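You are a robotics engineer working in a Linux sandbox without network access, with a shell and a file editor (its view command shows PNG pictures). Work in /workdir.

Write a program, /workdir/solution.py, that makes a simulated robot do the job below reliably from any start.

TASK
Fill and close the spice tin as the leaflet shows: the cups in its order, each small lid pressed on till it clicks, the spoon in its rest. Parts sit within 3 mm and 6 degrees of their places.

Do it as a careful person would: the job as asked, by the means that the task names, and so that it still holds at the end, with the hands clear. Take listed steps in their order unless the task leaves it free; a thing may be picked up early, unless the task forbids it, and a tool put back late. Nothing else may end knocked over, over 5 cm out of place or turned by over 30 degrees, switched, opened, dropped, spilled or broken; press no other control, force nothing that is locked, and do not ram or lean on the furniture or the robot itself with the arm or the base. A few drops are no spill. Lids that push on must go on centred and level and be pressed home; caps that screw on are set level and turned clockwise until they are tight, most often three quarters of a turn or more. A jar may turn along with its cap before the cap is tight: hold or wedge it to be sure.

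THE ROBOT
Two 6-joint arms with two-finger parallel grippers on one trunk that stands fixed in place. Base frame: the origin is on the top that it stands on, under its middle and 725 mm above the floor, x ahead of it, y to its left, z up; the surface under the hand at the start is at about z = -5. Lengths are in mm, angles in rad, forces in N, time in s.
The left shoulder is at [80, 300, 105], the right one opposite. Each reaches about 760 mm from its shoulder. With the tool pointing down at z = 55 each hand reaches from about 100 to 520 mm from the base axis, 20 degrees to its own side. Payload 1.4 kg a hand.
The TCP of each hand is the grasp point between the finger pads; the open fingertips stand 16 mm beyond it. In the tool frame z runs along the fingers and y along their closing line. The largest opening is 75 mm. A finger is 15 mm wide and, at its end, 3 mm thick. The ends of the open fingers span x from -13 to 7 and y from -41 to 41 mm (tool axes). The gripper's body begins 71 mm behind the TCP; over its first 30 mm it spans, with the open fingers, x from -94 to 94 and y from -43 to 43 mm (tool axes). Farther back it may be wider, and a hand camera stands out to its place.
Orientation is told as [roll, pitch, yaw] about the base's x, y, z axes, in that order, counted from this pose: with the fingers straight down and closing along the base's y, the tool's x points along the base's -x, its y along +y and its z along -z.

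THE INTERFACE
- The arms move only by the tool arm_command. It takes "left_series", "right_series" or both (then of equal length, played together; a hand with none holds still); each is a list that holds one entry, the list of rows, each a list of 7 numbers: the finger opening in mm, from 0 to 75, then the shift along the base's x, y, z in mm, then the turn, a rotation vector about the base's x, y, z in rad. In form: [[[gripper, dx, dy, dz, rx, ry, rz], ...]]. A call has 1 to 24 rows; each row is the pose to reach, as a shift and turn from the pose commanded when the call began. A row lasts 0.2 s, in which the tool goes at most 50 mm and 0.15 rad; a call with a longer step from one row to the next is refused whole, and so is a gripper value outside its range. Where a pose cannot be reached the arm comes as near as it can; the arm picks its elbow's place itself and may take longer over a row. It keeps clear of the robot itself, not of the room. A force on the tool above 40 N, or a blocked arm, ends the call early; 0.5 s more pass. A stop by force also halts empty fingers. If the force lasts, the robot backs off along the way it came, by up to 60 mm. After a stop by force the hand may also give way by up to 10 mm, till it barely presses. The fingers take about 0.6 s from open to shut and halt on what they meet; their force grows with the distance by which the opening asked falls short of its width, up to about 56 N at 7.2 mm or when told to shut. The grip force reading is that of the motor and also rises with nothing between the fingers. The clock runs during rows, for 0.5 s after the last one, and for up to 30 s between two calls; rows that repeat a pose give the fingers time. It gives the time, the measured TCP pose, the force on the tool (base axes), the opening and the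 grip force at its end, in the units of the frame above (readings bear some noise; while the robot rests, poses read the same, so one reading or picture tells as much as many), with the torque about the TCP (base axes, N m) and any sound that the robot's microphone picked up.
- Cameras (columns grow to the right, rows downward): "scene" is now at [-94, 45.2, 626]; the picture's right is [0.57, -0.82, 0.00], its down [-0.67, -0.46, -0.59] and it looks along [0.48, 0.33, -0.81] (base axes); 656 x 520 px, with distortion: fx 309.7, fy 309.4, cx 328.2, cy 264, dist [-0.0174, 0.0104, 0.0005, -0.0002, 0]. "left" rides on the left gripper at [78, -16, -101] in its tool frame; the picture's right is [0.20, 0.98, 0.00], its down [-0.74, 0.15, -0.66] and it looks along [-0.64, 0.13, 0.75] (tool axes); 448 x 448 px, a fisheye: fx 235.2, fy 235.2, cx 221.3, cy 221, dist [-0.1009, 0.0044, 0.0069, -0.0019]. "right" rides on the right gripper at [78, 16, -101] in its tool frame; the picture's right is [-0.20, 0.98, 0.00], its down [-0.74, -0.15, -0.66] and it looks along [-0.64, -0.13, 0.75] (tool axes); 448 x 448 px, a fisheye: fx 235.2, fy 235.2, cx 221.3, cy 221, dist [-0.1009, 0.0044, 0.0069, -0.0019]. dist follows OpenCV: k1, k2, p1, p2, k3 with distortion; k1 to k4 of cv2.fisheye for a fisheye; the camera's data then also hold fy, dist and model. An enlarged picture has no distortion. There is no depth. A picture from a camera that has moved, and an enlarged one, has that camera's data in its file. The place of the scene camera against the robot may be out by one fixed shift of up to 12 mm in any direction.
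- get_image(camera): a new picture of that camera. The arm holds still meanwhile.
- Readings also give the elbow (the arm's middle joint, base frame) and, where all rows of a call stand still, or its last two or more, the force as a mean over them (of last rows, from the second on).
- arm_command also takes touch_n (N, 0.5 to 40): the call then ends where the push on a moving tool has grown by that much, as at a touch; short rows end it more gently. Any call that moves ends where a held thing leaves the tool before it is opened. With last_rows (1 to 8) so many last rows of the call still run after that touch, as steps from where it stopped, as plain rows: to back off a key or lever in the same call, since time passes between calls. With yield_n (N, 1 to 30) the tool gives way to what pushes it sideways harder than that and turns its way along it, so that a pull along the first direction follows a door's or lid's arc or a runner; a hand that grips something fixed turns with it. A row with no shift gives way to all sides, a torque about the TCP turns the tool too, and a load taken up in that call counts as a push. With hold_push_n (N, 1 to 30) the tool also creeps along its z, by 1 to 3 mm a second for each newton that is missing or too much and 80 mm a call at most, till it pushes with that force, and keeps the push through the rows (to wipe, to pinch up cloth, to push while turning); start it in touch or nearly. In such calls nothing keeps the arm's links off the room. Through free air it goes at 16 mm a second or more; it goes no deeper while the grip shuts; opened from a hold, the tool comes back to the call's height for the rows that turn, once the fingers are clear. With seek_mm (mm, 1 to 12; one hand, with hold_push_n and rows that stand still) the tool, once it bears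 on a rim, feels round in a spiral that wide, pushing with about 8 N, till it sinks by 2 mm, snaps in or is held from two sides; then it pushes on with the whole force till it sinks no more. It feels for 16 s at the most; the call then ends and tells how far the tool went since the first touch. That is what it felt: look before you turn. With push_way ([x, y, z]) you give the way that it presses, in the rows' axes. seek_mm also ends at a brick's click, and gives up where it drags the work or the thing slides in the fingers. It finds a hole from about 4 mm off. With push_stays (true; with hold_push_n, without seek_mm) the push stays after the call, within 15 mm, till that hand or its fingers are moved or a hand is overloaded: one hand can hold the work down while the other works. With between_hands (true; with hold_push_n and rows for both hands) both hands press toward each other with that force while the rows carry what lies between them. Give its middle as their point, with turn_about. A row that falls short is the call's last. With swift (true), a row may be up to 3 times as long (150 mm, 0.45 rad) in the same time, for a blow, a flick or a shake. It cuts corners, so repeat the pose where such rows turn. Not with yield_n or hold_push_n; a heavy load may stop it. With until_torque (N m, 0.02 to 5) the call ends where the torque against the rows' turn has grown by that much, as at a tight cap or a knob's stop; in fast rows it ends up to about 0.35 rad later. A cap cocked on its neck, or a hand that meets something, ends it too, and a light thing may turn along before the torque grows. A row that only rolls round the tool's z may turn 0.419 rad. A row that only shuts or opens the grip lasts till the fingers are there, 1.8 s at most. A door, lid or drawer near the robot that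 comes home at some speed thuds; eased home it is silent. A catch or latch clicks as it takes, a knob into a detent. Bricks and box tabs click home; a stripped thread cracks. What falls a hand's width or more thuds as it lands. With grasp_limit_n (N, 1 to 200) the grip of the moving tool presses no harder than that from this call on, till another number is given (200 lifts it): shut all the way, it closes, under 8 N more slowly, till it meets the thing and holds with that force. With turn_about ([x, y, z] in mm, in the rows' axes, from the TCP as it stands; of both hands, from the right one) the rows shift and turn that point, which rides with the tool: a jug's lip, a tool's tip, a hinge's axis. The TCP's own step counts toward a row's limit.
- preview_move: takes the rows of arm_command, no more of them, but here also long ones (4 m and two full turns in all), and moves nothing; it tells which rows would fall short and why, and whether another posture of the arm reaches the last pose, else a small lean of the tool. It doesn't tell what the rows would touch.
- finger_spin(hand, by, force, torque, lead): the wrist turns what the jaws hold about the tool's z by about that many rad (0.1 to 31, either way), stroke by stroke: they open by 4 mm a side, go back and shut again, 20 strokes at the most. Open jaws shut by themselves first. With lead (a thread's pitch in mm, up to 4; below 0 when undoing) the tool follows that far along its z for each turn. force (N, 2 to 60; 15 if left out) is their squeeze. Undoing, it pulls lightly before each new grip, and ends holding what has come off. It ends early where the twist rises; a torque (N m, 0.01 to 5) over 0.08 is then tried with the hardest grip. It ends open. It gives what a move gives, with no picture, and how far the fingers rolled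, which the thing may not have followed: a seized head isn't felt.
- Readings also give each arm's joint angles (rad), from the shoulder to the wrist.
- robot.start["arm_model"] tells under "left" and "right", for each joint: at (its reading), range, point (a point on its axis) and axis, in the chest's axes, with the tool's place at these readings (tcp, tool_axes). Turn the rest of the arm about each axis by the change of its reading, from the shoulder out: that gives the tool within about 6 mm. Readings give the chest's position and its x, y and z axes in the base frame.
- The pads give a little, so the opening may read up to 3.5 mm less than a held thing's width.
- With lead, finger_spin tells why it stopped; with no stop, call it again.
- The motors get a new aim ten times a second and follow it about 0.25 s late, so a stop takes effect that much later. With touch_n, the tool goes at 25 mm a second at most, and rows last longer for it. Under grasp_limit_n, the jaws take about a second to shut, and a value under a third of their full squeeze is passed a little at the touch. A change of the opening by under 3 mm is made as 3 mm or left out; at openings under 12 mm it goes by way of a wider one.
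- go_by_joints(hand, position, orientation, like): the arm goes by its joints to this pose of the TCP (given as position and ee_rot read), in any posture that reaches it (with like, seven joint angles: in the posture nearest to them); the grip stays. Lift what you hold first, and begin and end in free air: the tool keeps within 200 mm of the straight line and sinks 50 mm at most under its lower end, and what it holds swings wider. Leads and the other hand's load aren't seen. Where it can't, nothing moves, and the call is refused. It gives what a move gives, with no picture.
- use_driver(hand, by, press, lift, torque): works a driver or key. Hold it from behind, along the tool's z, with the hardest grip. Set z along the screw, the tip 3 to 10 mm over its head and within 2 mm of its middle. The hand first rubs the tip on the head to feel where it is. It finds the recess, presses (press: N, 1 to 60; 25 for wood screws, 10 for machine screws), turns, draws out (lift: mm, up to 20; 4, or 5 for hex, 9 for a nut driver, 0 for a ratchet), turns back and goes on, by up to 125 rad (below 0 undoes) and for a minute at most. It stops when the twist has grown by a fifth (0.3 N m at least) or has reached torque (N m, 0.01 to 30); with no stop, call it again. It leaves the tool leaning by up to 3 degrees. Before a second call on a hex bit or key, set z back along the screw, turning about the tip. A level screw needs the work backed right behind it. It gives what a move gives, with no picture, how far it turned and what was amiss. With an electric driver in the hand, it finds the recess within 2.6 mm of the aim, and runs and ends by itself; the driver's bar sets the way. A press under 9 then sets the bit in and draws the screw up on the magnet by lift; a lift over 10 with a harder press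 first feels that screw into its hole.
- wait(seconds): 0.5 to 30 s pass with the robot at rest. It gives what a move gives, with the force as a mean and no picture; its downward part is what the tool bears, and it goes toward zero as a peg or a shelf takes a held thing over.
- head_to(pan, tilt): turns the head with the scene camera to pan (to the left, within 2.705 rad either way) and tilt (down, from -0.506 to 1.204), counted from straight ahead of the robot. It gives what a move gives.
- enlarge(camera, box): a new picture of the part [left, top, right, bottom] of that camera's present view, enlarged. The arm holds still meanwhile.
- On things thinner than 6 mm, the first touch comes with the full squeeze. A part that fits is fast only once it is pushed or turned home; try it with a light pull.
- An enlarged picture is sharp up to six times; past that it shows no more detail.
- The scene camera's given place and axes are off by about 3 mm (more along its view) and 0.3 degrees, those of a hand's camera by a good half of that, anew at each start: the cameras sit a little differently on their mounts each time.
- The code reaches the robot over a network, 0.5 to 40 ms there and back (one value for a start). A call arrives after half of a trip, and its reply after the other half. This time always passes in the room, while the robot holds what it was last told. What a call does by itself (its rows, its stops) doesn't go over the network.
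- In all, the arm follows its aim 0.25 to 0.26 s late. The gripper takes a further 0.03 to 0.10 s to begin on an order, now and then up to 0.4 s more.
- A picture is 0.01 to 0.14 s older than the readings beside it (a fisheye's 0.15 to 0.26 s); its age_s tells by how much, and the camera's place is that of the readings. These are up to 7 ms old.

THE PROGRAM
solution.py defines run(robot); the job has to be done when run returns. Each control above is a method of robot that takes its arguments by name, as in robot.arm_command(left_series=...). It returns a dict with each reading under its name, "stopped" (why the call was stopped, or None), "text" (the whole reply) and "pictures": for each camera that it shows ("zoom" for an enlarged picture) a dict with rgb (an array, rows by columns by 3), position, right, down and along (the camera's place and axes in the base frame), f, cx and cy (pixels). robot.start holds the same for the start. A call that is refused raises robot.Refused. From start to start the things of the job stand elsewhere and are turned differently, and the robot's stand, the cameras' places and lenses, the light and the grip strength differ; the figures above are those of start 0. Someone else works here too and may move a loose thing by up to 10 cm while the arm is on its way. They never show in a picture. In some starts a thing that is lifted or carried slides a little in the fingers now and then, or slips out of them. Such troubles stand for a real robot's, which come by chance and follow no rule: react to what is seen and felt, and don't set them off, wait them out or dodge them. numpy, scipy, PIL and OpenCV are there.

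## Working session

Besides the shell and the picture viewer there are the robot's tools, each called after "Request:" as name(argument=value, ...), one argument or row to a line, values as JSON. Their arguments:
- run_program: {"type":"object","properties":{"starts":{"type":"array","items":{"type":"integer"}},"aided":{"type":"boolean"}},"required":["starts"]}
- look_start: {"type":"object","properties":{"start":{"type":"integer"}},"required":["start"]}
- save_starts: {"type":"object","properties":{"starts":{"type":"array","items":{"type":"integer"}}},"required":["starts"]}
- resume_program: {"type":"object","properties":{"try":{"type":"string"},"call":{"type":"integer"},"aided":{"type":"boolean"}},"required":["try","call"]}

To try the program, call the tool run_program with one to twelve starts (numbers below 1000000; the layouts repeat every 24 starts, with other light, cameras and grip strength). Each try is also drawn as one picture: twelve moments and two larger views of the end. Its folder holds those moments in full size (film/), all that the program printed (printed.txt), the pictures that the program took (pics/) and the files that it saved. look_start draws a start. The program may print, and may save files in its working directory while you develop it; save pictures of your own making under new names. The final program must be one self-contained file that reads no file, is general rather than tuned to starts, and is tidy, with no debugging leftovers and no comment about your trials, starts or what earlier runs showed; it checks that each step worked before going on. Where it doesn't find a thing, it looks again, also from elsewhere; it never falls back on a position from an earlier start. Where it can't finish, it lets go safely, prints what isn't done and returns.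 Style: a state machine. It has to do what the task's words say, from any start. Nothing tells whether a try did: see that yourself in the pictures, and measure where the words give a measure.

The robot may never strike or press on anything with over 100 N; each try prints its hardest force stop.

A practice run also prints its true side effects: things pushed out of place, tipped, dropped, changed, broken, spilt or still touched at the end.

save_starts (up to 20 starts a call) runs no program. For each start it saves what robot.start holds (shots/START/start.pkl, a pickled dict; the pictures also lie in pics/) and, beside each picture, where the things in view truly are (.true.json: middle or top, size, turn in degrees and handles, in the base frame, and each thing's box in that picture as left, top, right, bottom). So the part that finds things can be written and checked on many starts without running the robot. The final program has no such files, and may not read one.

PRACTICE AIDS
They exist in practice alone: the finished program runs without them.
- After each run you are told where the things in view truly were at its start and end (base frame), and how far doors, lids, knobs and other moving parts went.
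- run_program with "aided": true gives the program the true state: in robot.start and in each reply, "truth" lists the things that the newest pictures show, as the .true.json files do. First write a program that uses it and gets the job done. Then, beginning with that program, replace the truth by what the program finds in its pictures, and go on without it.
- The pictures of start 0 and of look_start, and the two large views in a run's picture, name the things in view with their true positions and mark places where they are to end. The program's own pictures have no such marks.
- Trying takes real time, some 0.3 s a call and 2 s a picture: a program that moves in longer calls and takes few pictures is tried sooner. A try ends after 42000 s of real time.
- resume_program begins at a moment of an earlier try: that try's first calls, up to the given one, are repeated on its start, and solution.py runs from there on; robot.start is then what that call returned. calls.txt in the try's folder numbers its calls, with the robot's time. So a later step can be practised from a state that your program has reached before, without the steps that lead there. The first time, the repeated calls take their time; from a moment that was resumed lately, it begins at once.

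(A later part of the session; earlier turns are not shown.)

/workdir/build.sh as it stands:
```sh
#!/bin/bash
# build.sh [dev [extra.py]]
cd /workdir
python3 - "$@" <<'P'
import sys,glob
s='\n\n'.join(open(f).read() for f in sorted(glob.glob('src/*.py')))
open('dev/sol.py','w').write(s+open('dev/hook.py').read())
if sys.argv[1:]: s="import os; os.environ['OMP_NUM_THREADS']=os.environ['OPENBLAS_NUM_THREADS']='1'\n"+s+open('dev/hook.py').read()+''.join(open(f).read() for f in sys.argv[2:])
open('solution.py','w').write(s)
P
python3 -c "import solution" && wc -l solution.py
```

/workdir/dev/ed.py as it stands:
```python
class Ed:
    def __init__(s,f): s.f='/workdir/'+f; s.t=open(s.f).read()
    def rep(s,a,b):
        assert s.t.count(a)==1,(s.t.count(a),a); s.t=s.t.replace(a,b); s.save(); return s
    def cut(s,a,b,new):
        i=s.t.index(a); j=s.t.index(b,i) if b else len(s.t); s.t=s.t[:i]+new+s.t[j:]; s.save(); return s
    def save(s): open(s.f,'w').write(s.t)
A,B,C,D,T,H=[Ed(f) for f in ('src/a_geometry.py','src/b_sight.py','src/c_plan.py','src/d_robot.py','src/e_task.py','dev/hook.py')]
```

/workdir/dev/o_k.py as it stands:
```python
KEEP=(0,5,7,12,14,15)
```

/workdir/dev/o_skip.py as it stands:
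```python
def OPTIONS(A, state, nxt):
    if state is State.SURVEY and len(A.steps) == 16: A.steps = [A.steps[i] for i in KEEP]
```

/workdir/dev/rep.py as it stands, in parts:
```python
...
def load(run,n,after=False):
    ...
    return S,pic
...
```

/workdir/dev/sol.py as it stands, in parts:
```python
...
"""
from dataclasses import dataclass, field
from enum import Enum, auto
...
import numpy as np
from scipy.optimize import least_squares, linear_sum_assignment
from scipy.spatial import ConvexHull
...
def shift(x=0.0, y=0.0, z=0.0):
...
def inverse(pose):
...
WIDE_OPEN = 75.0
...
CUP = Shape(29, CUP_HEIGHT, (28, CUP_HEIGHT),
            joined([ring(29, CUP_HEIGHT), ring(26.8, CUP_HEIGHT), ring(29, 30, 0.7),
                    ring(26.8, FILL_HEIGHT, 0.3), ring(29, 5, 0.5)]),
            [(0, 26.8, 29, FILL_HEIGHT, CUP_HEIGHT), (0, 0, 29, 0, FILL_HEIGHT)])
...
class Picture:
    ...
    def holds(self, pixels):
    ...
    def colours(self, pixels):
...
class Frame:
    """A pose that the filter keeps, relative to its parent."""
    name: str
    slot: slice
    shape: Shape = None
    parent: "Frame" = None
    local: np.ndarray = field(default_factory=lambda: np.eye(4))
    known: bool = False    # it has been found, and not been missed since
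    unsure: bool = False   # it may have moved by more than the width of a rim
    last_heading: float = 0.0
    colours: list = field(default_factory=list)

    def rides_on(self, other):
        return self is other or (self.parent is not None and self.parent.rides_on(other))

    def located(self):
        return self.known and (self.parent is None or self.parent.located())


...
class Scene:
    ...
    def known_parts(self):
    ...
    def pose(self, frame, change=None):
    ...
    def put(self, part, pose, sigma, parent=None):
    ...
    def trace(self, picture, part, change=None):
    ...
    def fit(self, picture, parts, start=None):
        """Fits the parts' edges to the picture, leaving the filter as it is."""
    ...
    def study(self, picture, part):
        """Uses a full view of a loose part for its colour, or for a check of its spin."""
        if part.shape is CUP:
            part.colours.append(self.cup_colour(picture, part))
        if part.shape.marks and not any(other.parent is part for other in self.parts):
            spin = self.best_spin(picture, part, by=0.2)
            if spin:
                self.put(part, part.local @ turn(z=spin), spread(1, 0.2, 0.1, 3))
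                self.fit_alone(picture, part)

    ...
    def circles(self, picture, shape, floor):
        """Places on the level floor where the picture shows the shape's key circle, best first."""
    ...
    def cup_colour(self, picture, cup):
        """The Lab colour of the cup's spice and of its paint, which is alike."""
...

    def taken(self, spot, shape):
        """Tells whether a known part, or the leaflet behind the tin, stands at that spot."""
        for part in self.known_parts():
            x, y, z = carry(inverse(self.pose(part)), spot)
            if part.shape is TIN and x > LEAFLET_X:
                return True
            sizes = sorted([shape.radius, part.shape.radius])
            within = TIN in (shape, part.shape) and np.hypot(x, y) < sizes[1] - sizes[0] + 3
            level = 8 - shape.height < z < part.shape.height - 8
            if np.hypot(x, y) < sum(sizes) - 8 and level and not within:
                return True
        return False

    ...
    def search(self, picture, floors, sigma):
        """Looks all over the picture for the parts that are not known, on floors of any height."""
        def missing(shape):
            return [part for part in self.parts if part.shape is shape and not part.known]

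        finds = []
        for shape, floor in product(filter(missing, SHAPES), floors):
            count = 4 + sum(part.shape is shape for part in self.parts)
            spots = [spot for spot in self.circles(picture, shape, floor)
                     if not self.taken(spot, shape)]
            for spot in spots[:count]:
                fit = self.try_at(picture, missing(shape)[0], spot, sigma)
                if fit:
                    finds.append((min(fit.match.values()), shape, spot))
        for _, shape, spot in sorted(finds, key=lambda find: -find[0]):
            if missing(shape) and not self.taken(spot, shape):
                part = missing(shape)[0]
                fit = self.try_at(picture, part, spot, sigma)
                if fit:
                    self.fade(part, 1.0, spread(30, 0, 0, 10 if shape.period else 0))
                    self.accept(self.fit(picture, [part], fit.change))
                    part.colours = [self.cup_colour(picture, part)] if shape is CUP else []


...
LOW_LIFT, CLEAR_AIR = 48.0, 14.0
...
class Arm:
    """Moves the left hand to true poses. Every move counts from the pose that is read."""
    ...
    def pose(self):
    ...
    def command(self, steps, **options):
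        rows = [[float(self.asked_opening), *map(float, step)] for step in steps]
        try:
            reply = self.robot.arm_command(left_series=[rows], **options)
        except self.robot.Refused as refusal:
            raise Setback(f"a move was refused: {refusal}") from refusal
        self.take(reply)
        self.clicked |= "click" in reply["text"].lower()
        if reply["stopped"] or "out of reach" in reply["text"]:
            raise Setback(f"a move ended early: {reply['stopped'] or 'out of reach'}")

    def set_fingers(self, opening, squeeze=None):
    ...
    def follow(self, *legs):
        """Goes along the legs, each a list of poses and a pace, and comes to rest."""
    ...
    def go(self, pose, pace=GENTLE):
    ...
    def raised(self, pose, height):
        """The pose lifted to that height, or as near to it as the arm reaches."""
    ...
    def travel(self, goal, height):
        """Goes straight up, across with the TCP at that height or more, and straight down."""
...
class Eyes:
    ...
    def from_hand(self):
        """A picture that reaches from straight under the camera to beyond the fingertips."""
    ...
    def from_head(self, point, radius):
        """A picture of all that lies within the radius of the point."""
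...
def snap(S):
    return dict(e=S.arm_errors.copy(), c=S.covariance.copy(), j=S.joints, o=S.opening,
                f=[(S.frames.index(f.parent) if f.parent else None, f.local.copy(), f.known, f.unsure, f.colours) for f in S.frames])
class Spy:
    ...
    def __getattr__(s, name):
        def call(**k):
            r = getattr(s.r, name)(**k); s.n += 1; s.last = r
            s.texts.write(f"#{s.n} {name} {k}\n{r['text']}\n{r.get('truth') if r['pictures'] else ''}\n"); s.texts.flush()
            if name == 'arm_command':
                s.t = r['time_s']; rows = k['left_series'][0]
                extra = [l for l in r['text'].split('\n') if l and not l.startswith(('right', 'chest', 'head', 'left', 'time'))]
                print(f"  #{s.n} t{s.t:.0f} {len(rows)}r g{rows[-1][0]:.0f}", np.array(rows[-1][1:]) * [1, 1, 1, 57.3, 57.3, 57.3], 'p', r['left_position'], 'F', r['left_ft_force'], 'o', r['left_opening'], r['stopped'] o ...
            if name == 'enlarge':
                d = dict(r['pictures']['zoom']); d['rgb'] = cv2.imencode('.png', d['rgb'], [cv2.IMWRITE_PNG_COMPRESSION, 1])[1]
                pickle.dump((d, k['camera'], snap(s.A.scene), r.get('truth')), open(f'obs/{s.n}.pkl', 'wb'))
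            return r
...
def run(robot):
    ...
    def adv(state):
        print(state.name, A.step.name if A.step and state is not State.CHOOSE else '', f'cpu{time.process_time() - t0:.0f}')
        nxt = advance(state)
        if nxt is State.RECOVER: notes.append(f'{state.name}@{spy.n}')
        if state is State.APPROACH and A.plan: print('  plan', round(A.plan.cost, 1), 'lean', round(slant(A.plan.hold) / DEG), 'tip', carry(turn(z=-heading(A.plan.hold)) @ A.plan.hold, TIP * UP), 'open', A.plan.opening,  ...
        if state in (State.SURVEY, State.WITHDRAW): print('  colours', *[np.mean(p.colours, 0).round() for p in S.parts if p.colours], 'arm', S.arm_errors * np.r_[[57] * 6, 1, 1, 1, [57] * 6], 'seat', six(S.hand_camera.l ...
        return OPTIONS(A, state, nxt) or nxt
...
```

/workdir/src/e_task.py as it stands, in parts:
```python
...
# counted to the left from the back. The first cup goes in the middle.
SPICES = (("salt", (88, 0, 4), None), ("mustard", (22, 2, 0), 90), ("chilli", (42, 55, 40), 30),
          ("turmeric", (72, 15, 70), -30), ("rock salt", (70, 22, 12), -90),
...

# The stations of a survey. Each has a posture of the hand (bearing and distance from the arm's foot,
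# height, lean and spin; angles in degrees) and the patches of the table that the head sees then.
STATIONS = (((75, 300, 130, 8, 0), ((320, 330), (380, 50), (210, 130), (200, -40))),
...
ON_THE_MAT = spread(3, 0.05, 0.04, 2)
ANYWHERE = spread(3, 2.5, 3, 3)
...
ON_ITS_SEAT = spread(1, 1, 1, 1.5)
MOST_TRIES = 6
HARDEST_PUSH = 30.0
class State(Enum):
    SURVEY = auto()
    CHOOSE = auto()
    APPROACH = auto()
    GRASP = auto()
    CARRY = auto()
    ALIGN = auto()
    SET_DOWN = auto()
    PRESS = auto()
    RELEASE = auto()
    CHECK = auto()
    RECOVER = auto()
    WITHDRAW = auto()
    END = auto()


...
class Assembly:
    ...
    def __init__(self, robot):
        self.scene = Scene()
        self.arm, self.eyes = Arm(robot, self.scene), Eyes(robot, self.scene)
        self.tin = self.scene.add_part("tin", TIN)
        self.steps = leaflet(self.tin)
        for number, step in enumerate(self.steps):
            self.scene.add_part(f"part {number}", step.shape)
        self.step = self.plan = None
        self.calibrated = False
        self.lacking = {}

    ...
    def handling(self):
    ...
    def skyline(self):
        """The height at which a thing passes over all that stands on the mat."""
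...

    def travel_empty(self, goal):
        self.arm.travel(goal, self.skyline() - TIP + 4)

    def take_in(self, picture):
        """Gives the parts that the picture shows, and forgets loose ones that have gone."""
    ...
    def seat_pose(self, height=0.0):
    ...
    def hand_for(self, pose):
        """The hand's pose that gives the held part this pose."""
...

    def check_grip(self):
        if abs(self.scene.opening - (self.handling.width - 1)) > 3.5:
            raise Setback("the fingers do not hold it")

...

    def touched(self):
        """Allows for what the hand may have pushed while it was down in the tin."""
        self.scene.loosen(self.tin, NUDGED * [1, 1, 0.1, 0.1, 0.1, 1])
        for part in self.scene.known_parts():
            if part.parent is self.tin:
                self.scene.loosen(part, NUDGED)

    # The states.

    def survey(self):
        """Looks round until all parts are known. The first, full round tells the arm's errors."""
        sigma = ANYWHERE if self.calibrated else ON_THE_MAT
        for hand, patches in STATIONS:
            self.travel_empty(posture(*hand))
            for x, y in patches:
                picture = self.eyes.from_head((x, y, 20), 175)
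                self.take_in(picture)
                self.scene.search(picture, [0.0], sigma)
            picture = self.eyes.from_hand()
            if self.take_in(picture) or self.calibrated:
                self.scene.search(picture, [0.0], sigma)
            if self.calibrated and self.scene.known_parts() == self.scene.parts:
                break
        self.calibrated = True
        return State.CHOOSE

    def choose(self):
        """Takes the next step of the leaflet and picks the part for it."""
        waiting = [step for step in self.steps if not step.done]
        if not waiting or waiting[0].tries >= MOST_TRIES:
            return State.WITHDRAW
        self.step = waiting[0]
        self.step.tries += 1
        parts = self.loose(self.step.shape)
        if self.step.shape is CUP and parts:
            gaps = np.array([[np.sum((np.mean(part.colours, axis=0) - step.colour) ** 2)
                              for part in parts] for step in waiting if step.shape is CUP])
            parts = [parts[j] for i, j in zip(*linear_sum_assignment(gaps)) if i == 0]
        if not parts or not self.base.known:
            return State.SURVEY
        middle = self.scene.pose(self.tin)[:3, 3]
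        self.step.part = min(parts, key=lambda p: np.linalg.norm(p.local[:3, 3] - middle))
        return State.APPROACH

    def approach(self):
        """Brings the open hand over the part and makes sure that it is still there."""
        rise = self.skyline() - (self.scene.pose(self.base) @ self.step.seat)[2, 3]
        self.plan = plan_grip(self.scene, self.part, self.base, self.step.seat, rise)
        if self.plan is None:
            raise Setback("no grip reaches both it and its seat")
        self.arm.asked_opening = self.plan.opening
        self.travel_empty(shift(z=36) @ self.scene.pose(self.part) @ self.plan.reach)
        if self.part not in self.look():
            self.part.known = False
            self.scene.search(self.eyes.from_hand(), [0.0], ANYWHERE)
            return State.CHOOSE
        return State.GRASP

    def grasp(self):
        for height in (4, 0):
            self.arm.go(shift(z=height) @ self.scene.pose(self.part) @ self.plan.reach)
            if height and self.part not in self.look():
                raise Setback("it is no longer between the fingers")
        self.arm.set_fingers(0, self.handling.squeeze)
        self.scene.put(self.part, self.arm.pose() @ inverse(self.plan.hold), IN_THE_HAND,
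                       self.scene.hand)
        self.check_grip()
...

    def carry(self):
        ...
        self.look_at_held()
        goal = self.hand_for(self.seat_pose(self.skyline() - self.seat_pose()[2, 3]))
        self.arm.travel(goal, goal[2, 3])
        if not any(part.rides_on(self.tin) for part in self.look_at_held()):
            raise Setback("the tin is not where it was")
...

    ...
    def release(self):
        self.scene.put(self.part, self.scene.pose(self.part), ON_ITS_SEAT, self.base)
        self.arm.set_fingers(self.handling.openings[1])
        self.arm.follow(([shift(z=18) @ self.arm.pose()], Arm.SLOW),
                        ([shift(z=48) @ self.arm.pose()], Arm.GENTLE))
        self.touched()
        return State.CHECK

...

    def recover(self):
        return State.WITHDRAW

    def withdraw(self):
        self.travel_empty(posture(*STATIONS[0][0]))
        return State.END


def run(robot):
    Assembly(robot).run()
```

View /workdir/pics/a.png

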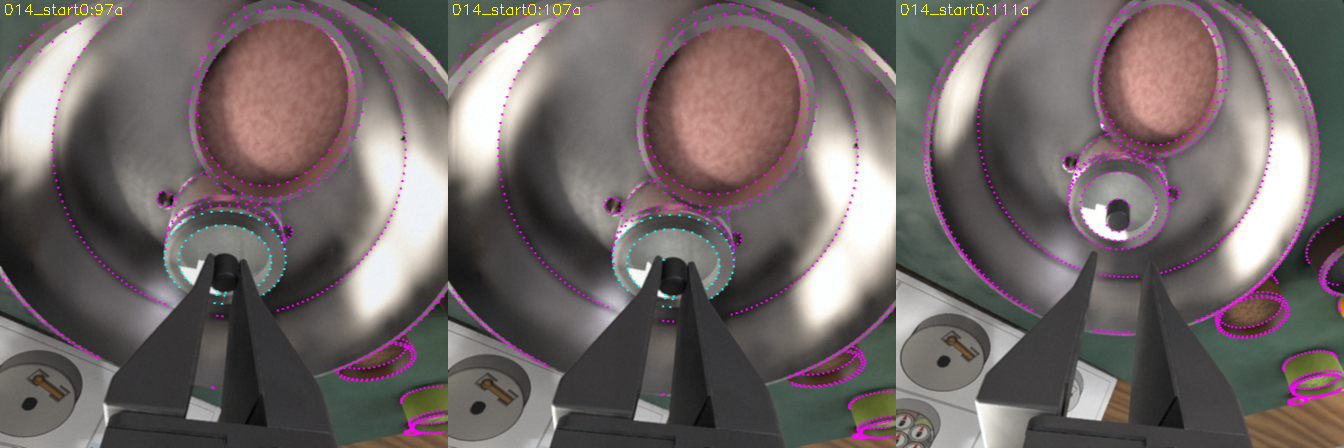

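```bash
cd /workdir/dev; python3 - <<'P'
from ed import *
D.rep('''        self.clicked |= "click" in reply["text"].lower()
''','''        self.clicked |= bool(re.search(r"heard:.*(snap|click)", reply["text"]))
''')
A.rep("from dataclasses import","import re\nfrom dataclasses import")
A.rep("least_squares, linear","linear")
B.rep("colours: list = field(default_factory=list)","colours: dict = field(default_factory=dict)    # what each camera saw")
B.rep("""            part.colours.append(self.cup_colour(picture, part))""","""            part.colours.setdefault(picture.camera.name, []).append(self.cup_colour(picture, part))""")
B.rep("""                    part.colours = [self.cup_colour(picture, part)] if shape is CUP else []""",
"""                    if shape is CUP:
                        part.colours = {picture.camera.name: [self.cup_colour(picture, part)]}""")
B.rep('''    def taken(self, spot, shape):''','''    def colour(self, cup):
        """The cup's colour as the hand's camera sees it, or would see it."""
        def seen(part, camera):
            return np.median(part.colours[camera.name], axis=0)

        if self.hand_camera.name in cup.colours:
            return seen(cup, self.hand_camera)
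        casts = [seen(part, self.hand_camera) - seen(part, self.head_camera)
                 for part in self.parts if len(part.colours) == 2]
        return seen(cup, self.head_camera) + np.mean(casts or 0.0, axis=0 if casts else None)

    def taken(self, spot, shape):''')
B.rep("np.mean(casts or 0.0, axis=0 if casts else None)","sum(casts) / max(len(casts), 1)")
T.cut('SPICES = (','\n# The stations','''SPICES = (("salt", (75, -1, 5), None), ("mustard", (23, 1, 3), 90), ("chilli", (42, 38, 29), 30),
          ("turmeric", (58, 13, 53), -30), ("rock salt", (54, 16, 13), -90),
          ("cumin", (32, 7, 15), -150), ("fennel", (47, -14, 30), 150))
''')
T.rep("    RECOVER = auto()\n","    RECOVER = auto()\n    PUT_BACK = auto()\n    SEEK = auto()\n")
T.rep("np.mean(part.colours, axis=0) - step.colour","self.scene.colour(part) - step.colour")
T.rep("self.step = self.plan = None","self.step = self.plan = self.taken_from = None")
T.rep('''            self.part.known = False
            self.scene.search(self.eyes.from_hand(), [0.0], ANYWHERE)
            return State.CHOOSE
''','''            self.part.known = False
            return State.SEEK
''')
T.rep('''        self.arm.set_fingers(0, self.handling.squeeze)
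''','''        self.taken_from = self.scene.pose(self.part)
        self.arm.set_fingers(0, self.handling.squeeze)
''')
T.rep('''    def check_grip(self):
        if abs(self.scene.opening - (self.handling.width - 1)) > 3.5:
''','''    def holds(self):
        return abs(self.scene.opening - (self.handling.width - 1)) < 3.5

    def check_grip(self):
        if not self.holds():
''')
T.rep('''        self.arm.set_fingers(self.handling.openings[1])
        self.arm.follow(([shift(z=18) @ self.arm.pose()], Arm.SLOW),
                        ([shift(z=48) @ self.arm.pose()], Arm.GENTLE))
        self.touched()
''','''        self.let_go()
        self.touched()
''')
T.rep('''    # The states.
''','''    def let_go(self):
        self.arm.set_fingers(max(self.handling.openings[1], self.scene.opening + 4))
        hand = self.arm.pose()
        self.arm.follow(([self.arm.raised(hand, hand[2, 3] + 18)], Arm.SLOW),
                        ([self.arm.raised(hand, hand[2, 3] + LOW_LIFT)], Arm.GENTLE))

    def all_known(self):
        return self.scene.known_parts() == self.scene.parts

    # The states.
''')
T.rep("self.calibrated and self.scene.known_parts() == self.scene.parts","self.calibrated and self.all_known()")
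T.rep("self.arm.set_fingers(max(self.handling.openings[1], self.scene.opening + 4))","self.arm.set_fingers(np.clip(self.scene.opening + 4, self.handling.openings[1], WIDE_OPEN))")
T.rep('''    def recover(self):
        return State.WITHDRAW
''','''    def recover(self):
        """Frees the hand. A part that it has lost may have landed anywhere."""
        if self.step is None or self.part is None:
            return State.SURVEY
        if self.part.parent is self.scene.hand and self.holds():
            return State.PUT_BACK
        self.part.parent, self.part.known = None, False
        self.let_go()
        self.touched()
        return State.SEEK

    def put_back(self):
        self.arm.travel(self.hand_for(shift(z=10) @ self.taken_from), self.carrying_height())
        self.arm.go(self.hand_for(self.taken_from), Arm.SLOW)
        self.scene.put(self.part, self.taken_from, ANYWHERE)
        self.let_go()
        return State.SEEK

    def seek(self):
        """Looks round the hand for what is missing."""
        for view in (self.eyes.from_hand, lambda: self.eyes.from_head(self.arm.pose()[:3, 3] * (1, 1, 0), 175)):
            picture = view()
            self.take_in(picture)
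            self.scene.search(picture, FLOORS, ANYWHERE)
        return State.CHOOSE if self.all_known() else State.SURVEY
''')
T.rep('''        goal = self.hand_for(self.seat_pose(self.skyline() - self.seat_pose()[2, 3]))
        self.arm.travel(goal, goal[2, 3])
''','''        goal = self.hand_for(self.seat_pose(self.skyline() - self.seat_pose()[2, 3]))
        self.arm.travel(goal, self.carrying_height())
''')
T.rep('''    def travel_empty(self, goal):''','''    def carrying_height(self):
        return self.skyline() + inverse(self.part.local)[2, 3]

    def travel_empty(self, goal):''')
T.rep("MOST_TRIES = 6","FLOORS = 0.0, 14.0, 34.0\nMOST_TRIES = 6")
H.rep("np.mean(p.colours, 0).round()","S.colour(p).round()")
H.rep("f.known, f.unsure, f.colours)","f.known, f.unsure, dict(f.colours))")
H.rep("r['stopped'] or '', extra or '')","[e[:90] for e in extra] or '')")
P
cd ..; echo "KEEP=(14,15)" > dev/o_k.py; ./build.sh dev dev/o_skip.py dev/o_k.py
```

```text
1487 solution.py
```

Request:
run_program(
  starts=[8],
  aided=true,
)

```text
start 8: the program ran to its end; ended at 111 s after 81 calls; force stops 0; side effects: none; picture: runs/015_start8/film.png
truly, at the start (base frame, mm): round spice tin middle [286.0, 302.0, 33.0], turned -102.0 degrees; salt cup middle [261.0, 636.0, 18.0], turned -102.0 degrees; turmeric cup middle [244.0, 554.0, 18.0], turned -102.0 degrees; chilli cup middle [279.0, 718.0, 18.0], turned -102.0 degrees; mustard cup middle [227.0, 471.0, 18.0], turned -102.0 degrees; fennel cup middle [345.0, 618.0, 18.0], turned -102.0 degrees; cumin cup middle [311.0, 454.0, 18.0], turned -102.0 degrees; rock salt cup middle [328.0, 536.0, 18.0], turned -102.0 degrees; big tin lid middle [329.0, -13.0, 17.0], turned -102.0 degrees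; spice spoon middle [379.0, 697.0, 6.0], turned -12.0 degrees; small cup lid middle [160.0, 176.0, 11.0], turned -102.0 degrees; small cup lid middle [229.0, 161.0, 11.0], turned -102.0 degrees; small cup lid middle [143.0, 93.0, 11.0], turned -102.0 degrees; small cup lid middle [211.0, 79.0, 11.0], turned -102.0 degrees; small cup lid middle [125.0, 11.0, 11.0], turned -102.0 degrees; small cup lid middle [194.0, -3.0, 11.0], turned -102.0 degrees
truly, at the end (base frame, mm): round spice tin middle [286.0, 302.0, 33.0], turned -102.0 degrees; salt cup middle [261.0, 636.0, 18.0], turned -102.0 degrees; turmeric cup middle [244.0, 554.0, 18.0], turned -102.0 degrees; chilli cup middle [279.0, 718.0, 18.0], turned -102.0 degrees; mustard cup middle [227.0, 471.0, 18.0], turned -102.0 degrees; fennel cup middle [345.0, 618.0, 18.0], turned -102.0 degrees; cumin cup middle [311.0, 454.0, 18.0], turned -102.0 degrees; rock salt cup middle [328.0, 536.0, 18.0], turned -102.0 degrees; big tin lid middle [287.0, 303.0, 75.0], turned -101.0 degrees; spice spoon middle [237.0, 314.0, 74.0], turned -102.0 degrees; small cup lid middle [160.0, 176.0, 11.0], turned -102.0 degrees; small cup lid middle [229.0, 161.0, 11.0], turned -102.0 degrees; small cup lid middle [143.0, 93.0, 11.0], turned -102.0 degrees; small cup lid middle [211.0, 79.0, 11.0], turned -102.0 degrees; small cup lid middle [125.0, 11.0, 11.0], turned -102.0 degrees; small cup lid middle [194.0, -3.0, 11.0], turned -102.0 degrees
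undone [] [] cpu 17
```

```bash
cd /workdir; awk '/APPROACH big/{f=1} f' runs/015_start8/out.txt | sed 's/ [cl][0-9]:[0-9]*//g' | cut -c1-200
```

```text
APPROACH big lid cpu11
  #26 t48 22r g60 [  51.1 -663.6  -35.1    0.6   -1.1  -41.9] p [329.9, -6.7, 94.3] F [0.2, -0.6, 1.6] o 60.0 
  #27 t49 4r g60 [ -0.3  -0.2 -22.1  -0.   -0.   -0. ] p [330.3, -7.2, 72.5] F [0.6, -0.8, 0.4] o 60.0 
  #28 L B:96   hand[-11.5  -0.1 -35.7   0.3   0.1   0.1]
  plan 0.1 lean 15 tip [-0.6 -0.  17.1] open 60 yaw -22 -21 skew 0
GRASP big lid cpu12
  #29 t51 5r g60 [ -2.1   0.1 -33.4   0.3  -0.1   0.1] p [326.7, -6.6, 39.5] F [0.4, 0.9, 2.0] o 60.0 
  #30 L B:88   hand[-0.6 -1.4 -4.7  0.3 -0.   0.2]
  #31 t52 3r g60 [ 0.  -1.6 -4.6  0.2 -0.1  0.2] p [326.7, -7.6, 34.7] F [0.0, 0.3, 0.1] o 60.0 
  #32 t54 4r g0 [0. 0. 0. 0. 0. 0.] p [327.4, -7.0, 33.6] F [-1.5, 1.7, 0.5] o 26.9 
CARRY big lid cpu12
  #33 t56 5r g0 [ 0.2  0.1 12.   0.   0.   0. ] p [327.2, -8.1, 43.8] F [0.9, -0.2, -2.3] o 26.9 
  #34 L B:89  seat[  43.2 -315.3  -45.3    0.2    0.2   -0.4] hand[ 0.5  0.9  1.3 -0.4 -0.   0.1]
  #35 S B:93  seat[  42.8 -315.2  -45.8    0.3    0.4   -0.5] hand[ 0.5  0.9  1.3 -0.4  0.   0.1]
  #36 t60 17r g0 [-46.2 311.9  66.7  -0.9   1.1   0.5] p [280.0, 303.9, 110.5] F [-0.3, 0.5, -1.8] o 26.9 
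  #37 L B:92  seat[-0.8 -0.2 22.2 -0.1 -0.4  0.7] hand[ 0.7  0.8  1.3 -0.4  0.   0.1]
  #38 S T:66 B:96  seat[-1.2 -0.7 22.4  0.  -0.8  0.4] hand[ 0.7  0.6  1.3 -0.3 -0.   0.1]
ALIGN big lid cpu12
  #39 t61 4r g0 [ 1.7  0.8  7.7 -0.   0.8 -0.4] p [282.3, 304.5, 118.2] F [-0.8, 0.2, -2.9] o 26.9 
  #40 L B:91  seat[ 0.6  0.  30.1 -0.2  0.3 -0. ] hand[ 0.7  0.6  1.3 -0.4  0.   0.1]
  #41 S T:68 B:95  seat[ 0.5 -0.7 30.1 -0.1  0.1 -0.2] hand[ 0.8  0.5  1.3 -0.3  0.   0.1]
  #42 t63 5r g0 [ -0.8   0.7 -18.1   0.1  -0.1   0.2] p [282.2, 305.3, 101.7] F [-0.5, -1.0, -1.4] o 26.9 
  #43 L B:91  seat[ 0.3  0.2 13.6 -0.1  0.3 -0.1] hand[ 0.8  0.6  1.3 -0.3  0.   0.1]
  #44 S T:69 B:96  seat[ 0.4  0.2 13.6 -0.1  0.2 -0.3] hand[ 0.8  0.6  1.3 -0.3 -0.   0.1]
PRESS big lid cpu13
  #45 t65 5r g0 [ -0.6  -0.2 -11.6   0.1  -0.2   0.3] p [281.1, 305.0, 89.5] F [1.5, -0.4, -0.9] o 26.9 
  #46 L B:89  seat[-0.5 -0.2  1.4  0.2 -0.3 -0.6] hand[ 0.6  0.2  1.4 -0.2 -0.2 -0.2]
  #47 S B:93  seat[-0.2  0.7  1.5 -0.  -0.3 -0.4] hand[ 0.5  0.4  1.4 -0.3 -0.2 -0.2]
  #48 t66 3r g0 [ 0.2 -0.4 -2.   0.   0.1  0.3] p [281.9, 304.9, 89.1] F [1.6, 1.0, 3.8] o 26.9 
  #49 t68 3r g0 [-0.3 -0.4 -2.  -0.1  0.1  0.1] p [281.7, 305.1, 88.7] F [0.0, 0.2, 11.3] o 26.9 
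  #50 t69 3r g0 [-0.2 -0.5 -2.  -0.   0.3  0. ] p [281.4, 304.8, 88.4] F [-0.6, 1.5, 15.4] o 26.9 
  #51 t70 3r g0 [ 0.  -0.3 -2.  -0.   0.3  0.1] p [281.4, 304.6, 87.6] F [-1.1, 1.7, 19.8] o 26.9 
  #52 t71 3r g0 [ 0.  -0.2 -2.  -0.1  0.3  0.1] p [281.3, 304.9, 85.8] F [-2.9, 1.4, 22.1] o 26.9 
  #53 t72 3r g0 [ 0.1 -0.4 -2.  -0.   0.1  0. ] p [280.3, 304.7, 84.6] F [-4.3, 1.7, 25.5] o 26.9 
  #54 t73 3r g0 [ 0.7 -0.3 -2.   0.  -0.2 -0. ] p [279.8, 304.5, 83.4] F [-2.6, 1.9, 31.0] o 26.9 
  #55 L T:59 B:91  seat[-0.1  0.2 -3.9  0.1  0.7 -0. ] hand[ 0.7  0.5  1.7 -0.6  0.2 -0.4]
  #56 S T:70 B:94  seat[ 1.5  3.2 -3.3  1.3  1.3  0.4] hand[ 2.3  1.3  6.4 -0.1 -0.7 -0.1]
  #57 t75 4r g0 [-0.4  1.8  9.8  0.1 -0.7 -0.4] p [281.7, 305.9, 88.1] F [-1.4, -1.9, 10.7] o 26.9 
RELEASE big lid cpu14
  #58 t76 2r g40 [0. 0. 0. 0. 0. 0.] p [281.6, 305.7, 85.2] F [-1.2, -0.6, -1.0] o 39.8 
  #59 t78 9r g40 [ 1. -0. 48.  0.  0.  0.] p [282.6, 304.5, 133.7] F [1.0, 0.2, -1.3] o 39.8 
CHECK big lid cpu14
  #60 L B:92 T:69  seat[ 0.3  1.9 -0.7  1.1  2.1  0.7]
CHOOSE  cpu14
APPROACH spoon cpu14
  #61 t86 22r g40 [ 82.4 385.7 -54.9  33.7 -21.9 144.1] p [364.4, 689.2, 79.4] F [-5.6, -4.6, -1.3] o 39.8 
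  #62 t87 4r g40 [ -0.3   0.1 -19.9  -0.    0.    0. ] p [363.5, 688.9, 57.9] F [3.1, 2.1, 0.7] o 39.8 
  #63 L S:98   hand[-21.5  -9.1 -28.6  25.5  -0.1  31.2]
  plan 12.8 lean 40 tip [51.5  0.   4.8] open 40 yaw 128 79 skew -40
GRASP spoon cpu16
  #64 t88 5r g40 [  1.8   1.1 -31.8   0.5  -0.2   0.3] p [367.0, 690.1, 28.4] F [0.7, 0.4, 0.7] o 39.8 
  #65 L S:90   hand[-2.8 -5.9 -6.9 25.6  0.1 30.2]
  #66 t90 3r g40 [-0.7 -0.5 -7.1 -0.2 -0.  -0.4] p [366.0, 690.5, 20.3] F [3.0, 2.4, 1.9] o 39.8 
  #67 t93 3r g0 [0. 0. 0. 0. 0. 0.] p [365.9, 690.1, 20.7] F [-1.8, -1.2, 0.4] o 11.0 
CARRY spoon cpu16
  #68 t94 5r g0 [ 0.1 -0.1 12.   0.  -0.  -0. ] p [365.9, 689.8, 31.0] F [1.0, -0.3, -0.8] o 11.0 
  #69 L S:80  seat[158.6 373.7 -58.8  -0.1   0.5  50.5] hand[-0.5  1.   1.3  0.9  0.3  0.5]
  #70 t99 19r g0 [-121.1 -361.    92.6   -0.9    0.1  -50.7] p [246.1, 329.7, 124.7] F [0.5, -1.0, 0.9] o 11.0 
  #71 L B:84 S:74  seat[ 2.8 -1.3 37.5 -0.4  0.  -0.1] hand[-0.9  0.9  1.8  0.8  0.4  0.6]
ALIGN spoon cpu16
  #72 t101 6r g0 [ -3.3   1.3 -29.1   0.4  -0.    0.1] p [241.2, 330.6, 96.0] F [-0.5, 0.5, 0.1] o 11.0 
  #73 L B:86 S:82  seat[-1.7  0.4  8.4  0.4  0.3 -0.1] hand[-0.9  0.8  1.8  0.7  0.2  0.6]
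  #74 t102 3r g0 [ 1.5 -0.2 -0.8 -0.4 -0.2  0.1] p [242.6, 330.8, 95.4] F [-1.7, 0.2, 0.1] o 11.0 
  #75 L B:87 S:82  seat[-0.2 -0.   7.9 -0.  -0.  -0.2] hand[-1.   0.7  1.9  0.6  0.3  0.4]
SET_DOWN spoon cpu17
  #76 t104 5r g0 [-0.1  0.  -9.   0.   0.   0.2] p [242.8, 331.4, 87.3] F [0.7, -1.6, 3.8] o 11.0 
  #77 L B:82 S:80  seat[ 0.2  0.8 -0.5  0.5 -0.2 -0.1] hand[-0.8  0.5  2.1  0.4 -0.2  0.3]
RELEASE spoon cpu17
  #78 t105 2r g19 [0. 0. 0. 0. 0. 0.] p [243.1, 331.4, 87.3] F [1.5, -1.4, 2.1] o 18.9 
  #79 t107 9r g19 [ 0.8 -0.  48.   0.   0.   0. ] p [244.5, 329.9, 134.2] F [-0.5, 0.6, -1.5] o 19.0 
CHECK spoon cpu17
  #80 L B:89 S:92  seat[ 0.6 -1.5  1.5 -1.6 -5.4 -0.8]
it sits 1.6 mm aside and 1.5 mm high
CHOOSE  cpu17
WITHDRAW spoon cpu17
  #81 t111 13r g19 [-96.5 252.6   0.1 -33.7   8.7  -1.3] p [148.4, 583.7, 134.0] F [-1.5, -1.5, -1.6] o 19.0 
  colours [31.  6. 16.] [54. 14. 14.] [ 48. -11.  23.] [32. 29. 22.] [46. 10. 45.] [69. -2.  7.] arm [ -0.2   0.1   0.2  -1.8  -1.4  -1.7 -13.4   1.1  -3.5  -0.1  -1.1   0.    0.5  -0.   -0. ] seat [ 
The tin is filled and closed.
```

```bash
cd /workdir; awk '/APPROACH big/{exit} 1' runs/015_start8/out.txt | grep -v " t[0-9]* " | cut -c1-260; cd dev; python3 rep.py 3 500 015_start8:44a 47a 56r 60a 77a 80a
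```

```text
SURVEY  cpu0
  #4 S   
  #4 search 3.4s T[279.8 302.9  -0.  -11.5] c0[304.6 454.4   0.    0. ] c1[321.9 536.7   0.    0. ] l0[222.1 161.4   0.    0. ]
  #5 S T:77 l0:99  
  #5 search 1.3s l1[204.4  77.   -0.    0. ] B[321.7 -15.1  -0.  -11.8]
  #6 S T:78 c0:95 l0:99 l1:99 B:93  
  #6 search 1.1s l2[154.  174.5   0.   -0. ] l3[136.9  92.1   0.   -0. ] l4[119.7   9.8   0.    0. ] l5[188.3  -4.6  -0.    0. ]
  #7 S l0:99 l1:100 l2:100 l3:100 l4:100 l5:100 B:92  
  #7 search 0.7s l6[102.1 -73.2   0.   -0. ]
  #8 L   
  #10 S c1:67  
  #10 search 1.0s c2[338.1 616.9   0.    0. ] c3[270.7 716.3   0.    0. ] c4[236.5 552.    0.   -0. ] c5[253.6 634.2   0.    0. ] S[400.4 689.8   0.  -11.6]
  #11 S c1:72 c2:77 c3:78 c4:72 c5:72 S:92  
  #12 S c1:72 c2:77 c3:79 c4:74 c5:72 S:91  
  #13 L   
  #15 L l0:100 l1:100 l2:100 l3:100 l4:100 l5:99 l6:97 B:87  
  #17 L l1:100 l4:100 l5:100 B:89  
  #19 L T:67 c1:92 l0:100  
  #21 L T:86 c0:93 c1:67 l0:100  
  #23 L c1:97 c2:95 c3:73 c4:89 c5:77 S:95  
  #25 L c1:98 c2:95 c3:82 c5:86 S:88  
  colours [31.  6. 16.] [56. 16. 15.] [ 48. -14.  32.] [36. 38. 28.] [51. 12. 47.] [69. -2.  7.] arm [ -0.1   0.2   0.2  -1.8  -1.1  -1.5 -13.8   0.4  -5.2  -0.   -1.1   0.    0.4   0.   -0. ] seat [ 2.5 -1.4  1.2  0.  -0.1 -0.1]
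CHOOSE  cpu11
```

View /workdir/pics/a.png

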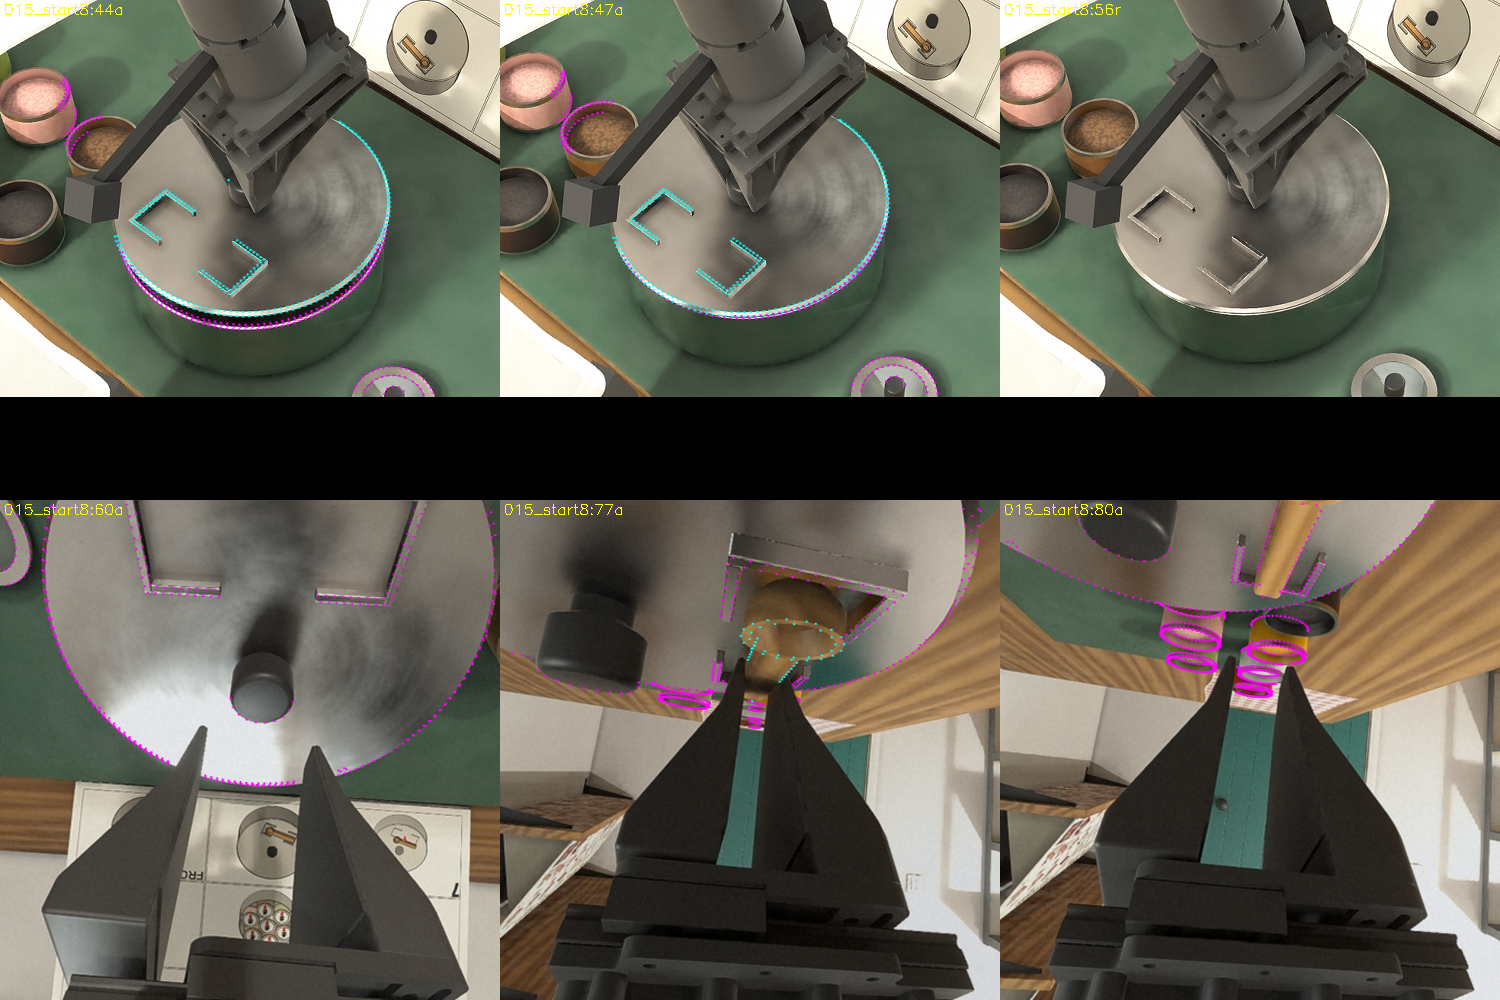

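```bash
cd /workdir/dev; cat > t18.py <<'P'
from rep import *
for n in (4,10,11,12,21,23):
    S,pic=load('015_start8',n,True)
    part=[p for p in S.parts if not p.known and p.shape is CUP][-1]
    sp=[s for s in S.circles(pic,CUP,0) if not S.taken(s,CUP)]
    d=[np.hypot(*(s[:2]-(220,470))) for s in sp]
    i=int(np.argmin(d)); 
    S.put(part,shift(*sp[i]) if d[i]<10 else shift(220,470),ON_THE_MAT)
    t=S.trace(pic,part); 
    print(n,i,len(sp),round(d[i],1),round(t.in_view,2),S.fit(pic,[part]).match.values())
P
python3 t18.py;  python3 rep.py 3 500 015_start8:10a 21a 23a
```

```text
4 0 4 1.1 0.62 dict_values([np.float64(0.9637888636152964)])
10 0 6 0.9 0.58 dict_values([np.float64(0.9648094945739858)])
11 0 10 0.7 0.51 dict_values([np.float64(0.9727154260845113)])Traceback (most recent call last):
  File "/workdir/dev/t18.py", line 7, in <module>
    i=int(np.argmin(d));
          ~~~~~~~~~^^^
    return _wrapfunc(a, 'argmin', axis=axis, out=out, **kwds)
    return _wrapit(obj, method, *args, **kwds)
    result = getattr(arr, method)(*args, **kwds)
ValueError: attempt to get argmin of an empty sequence
```

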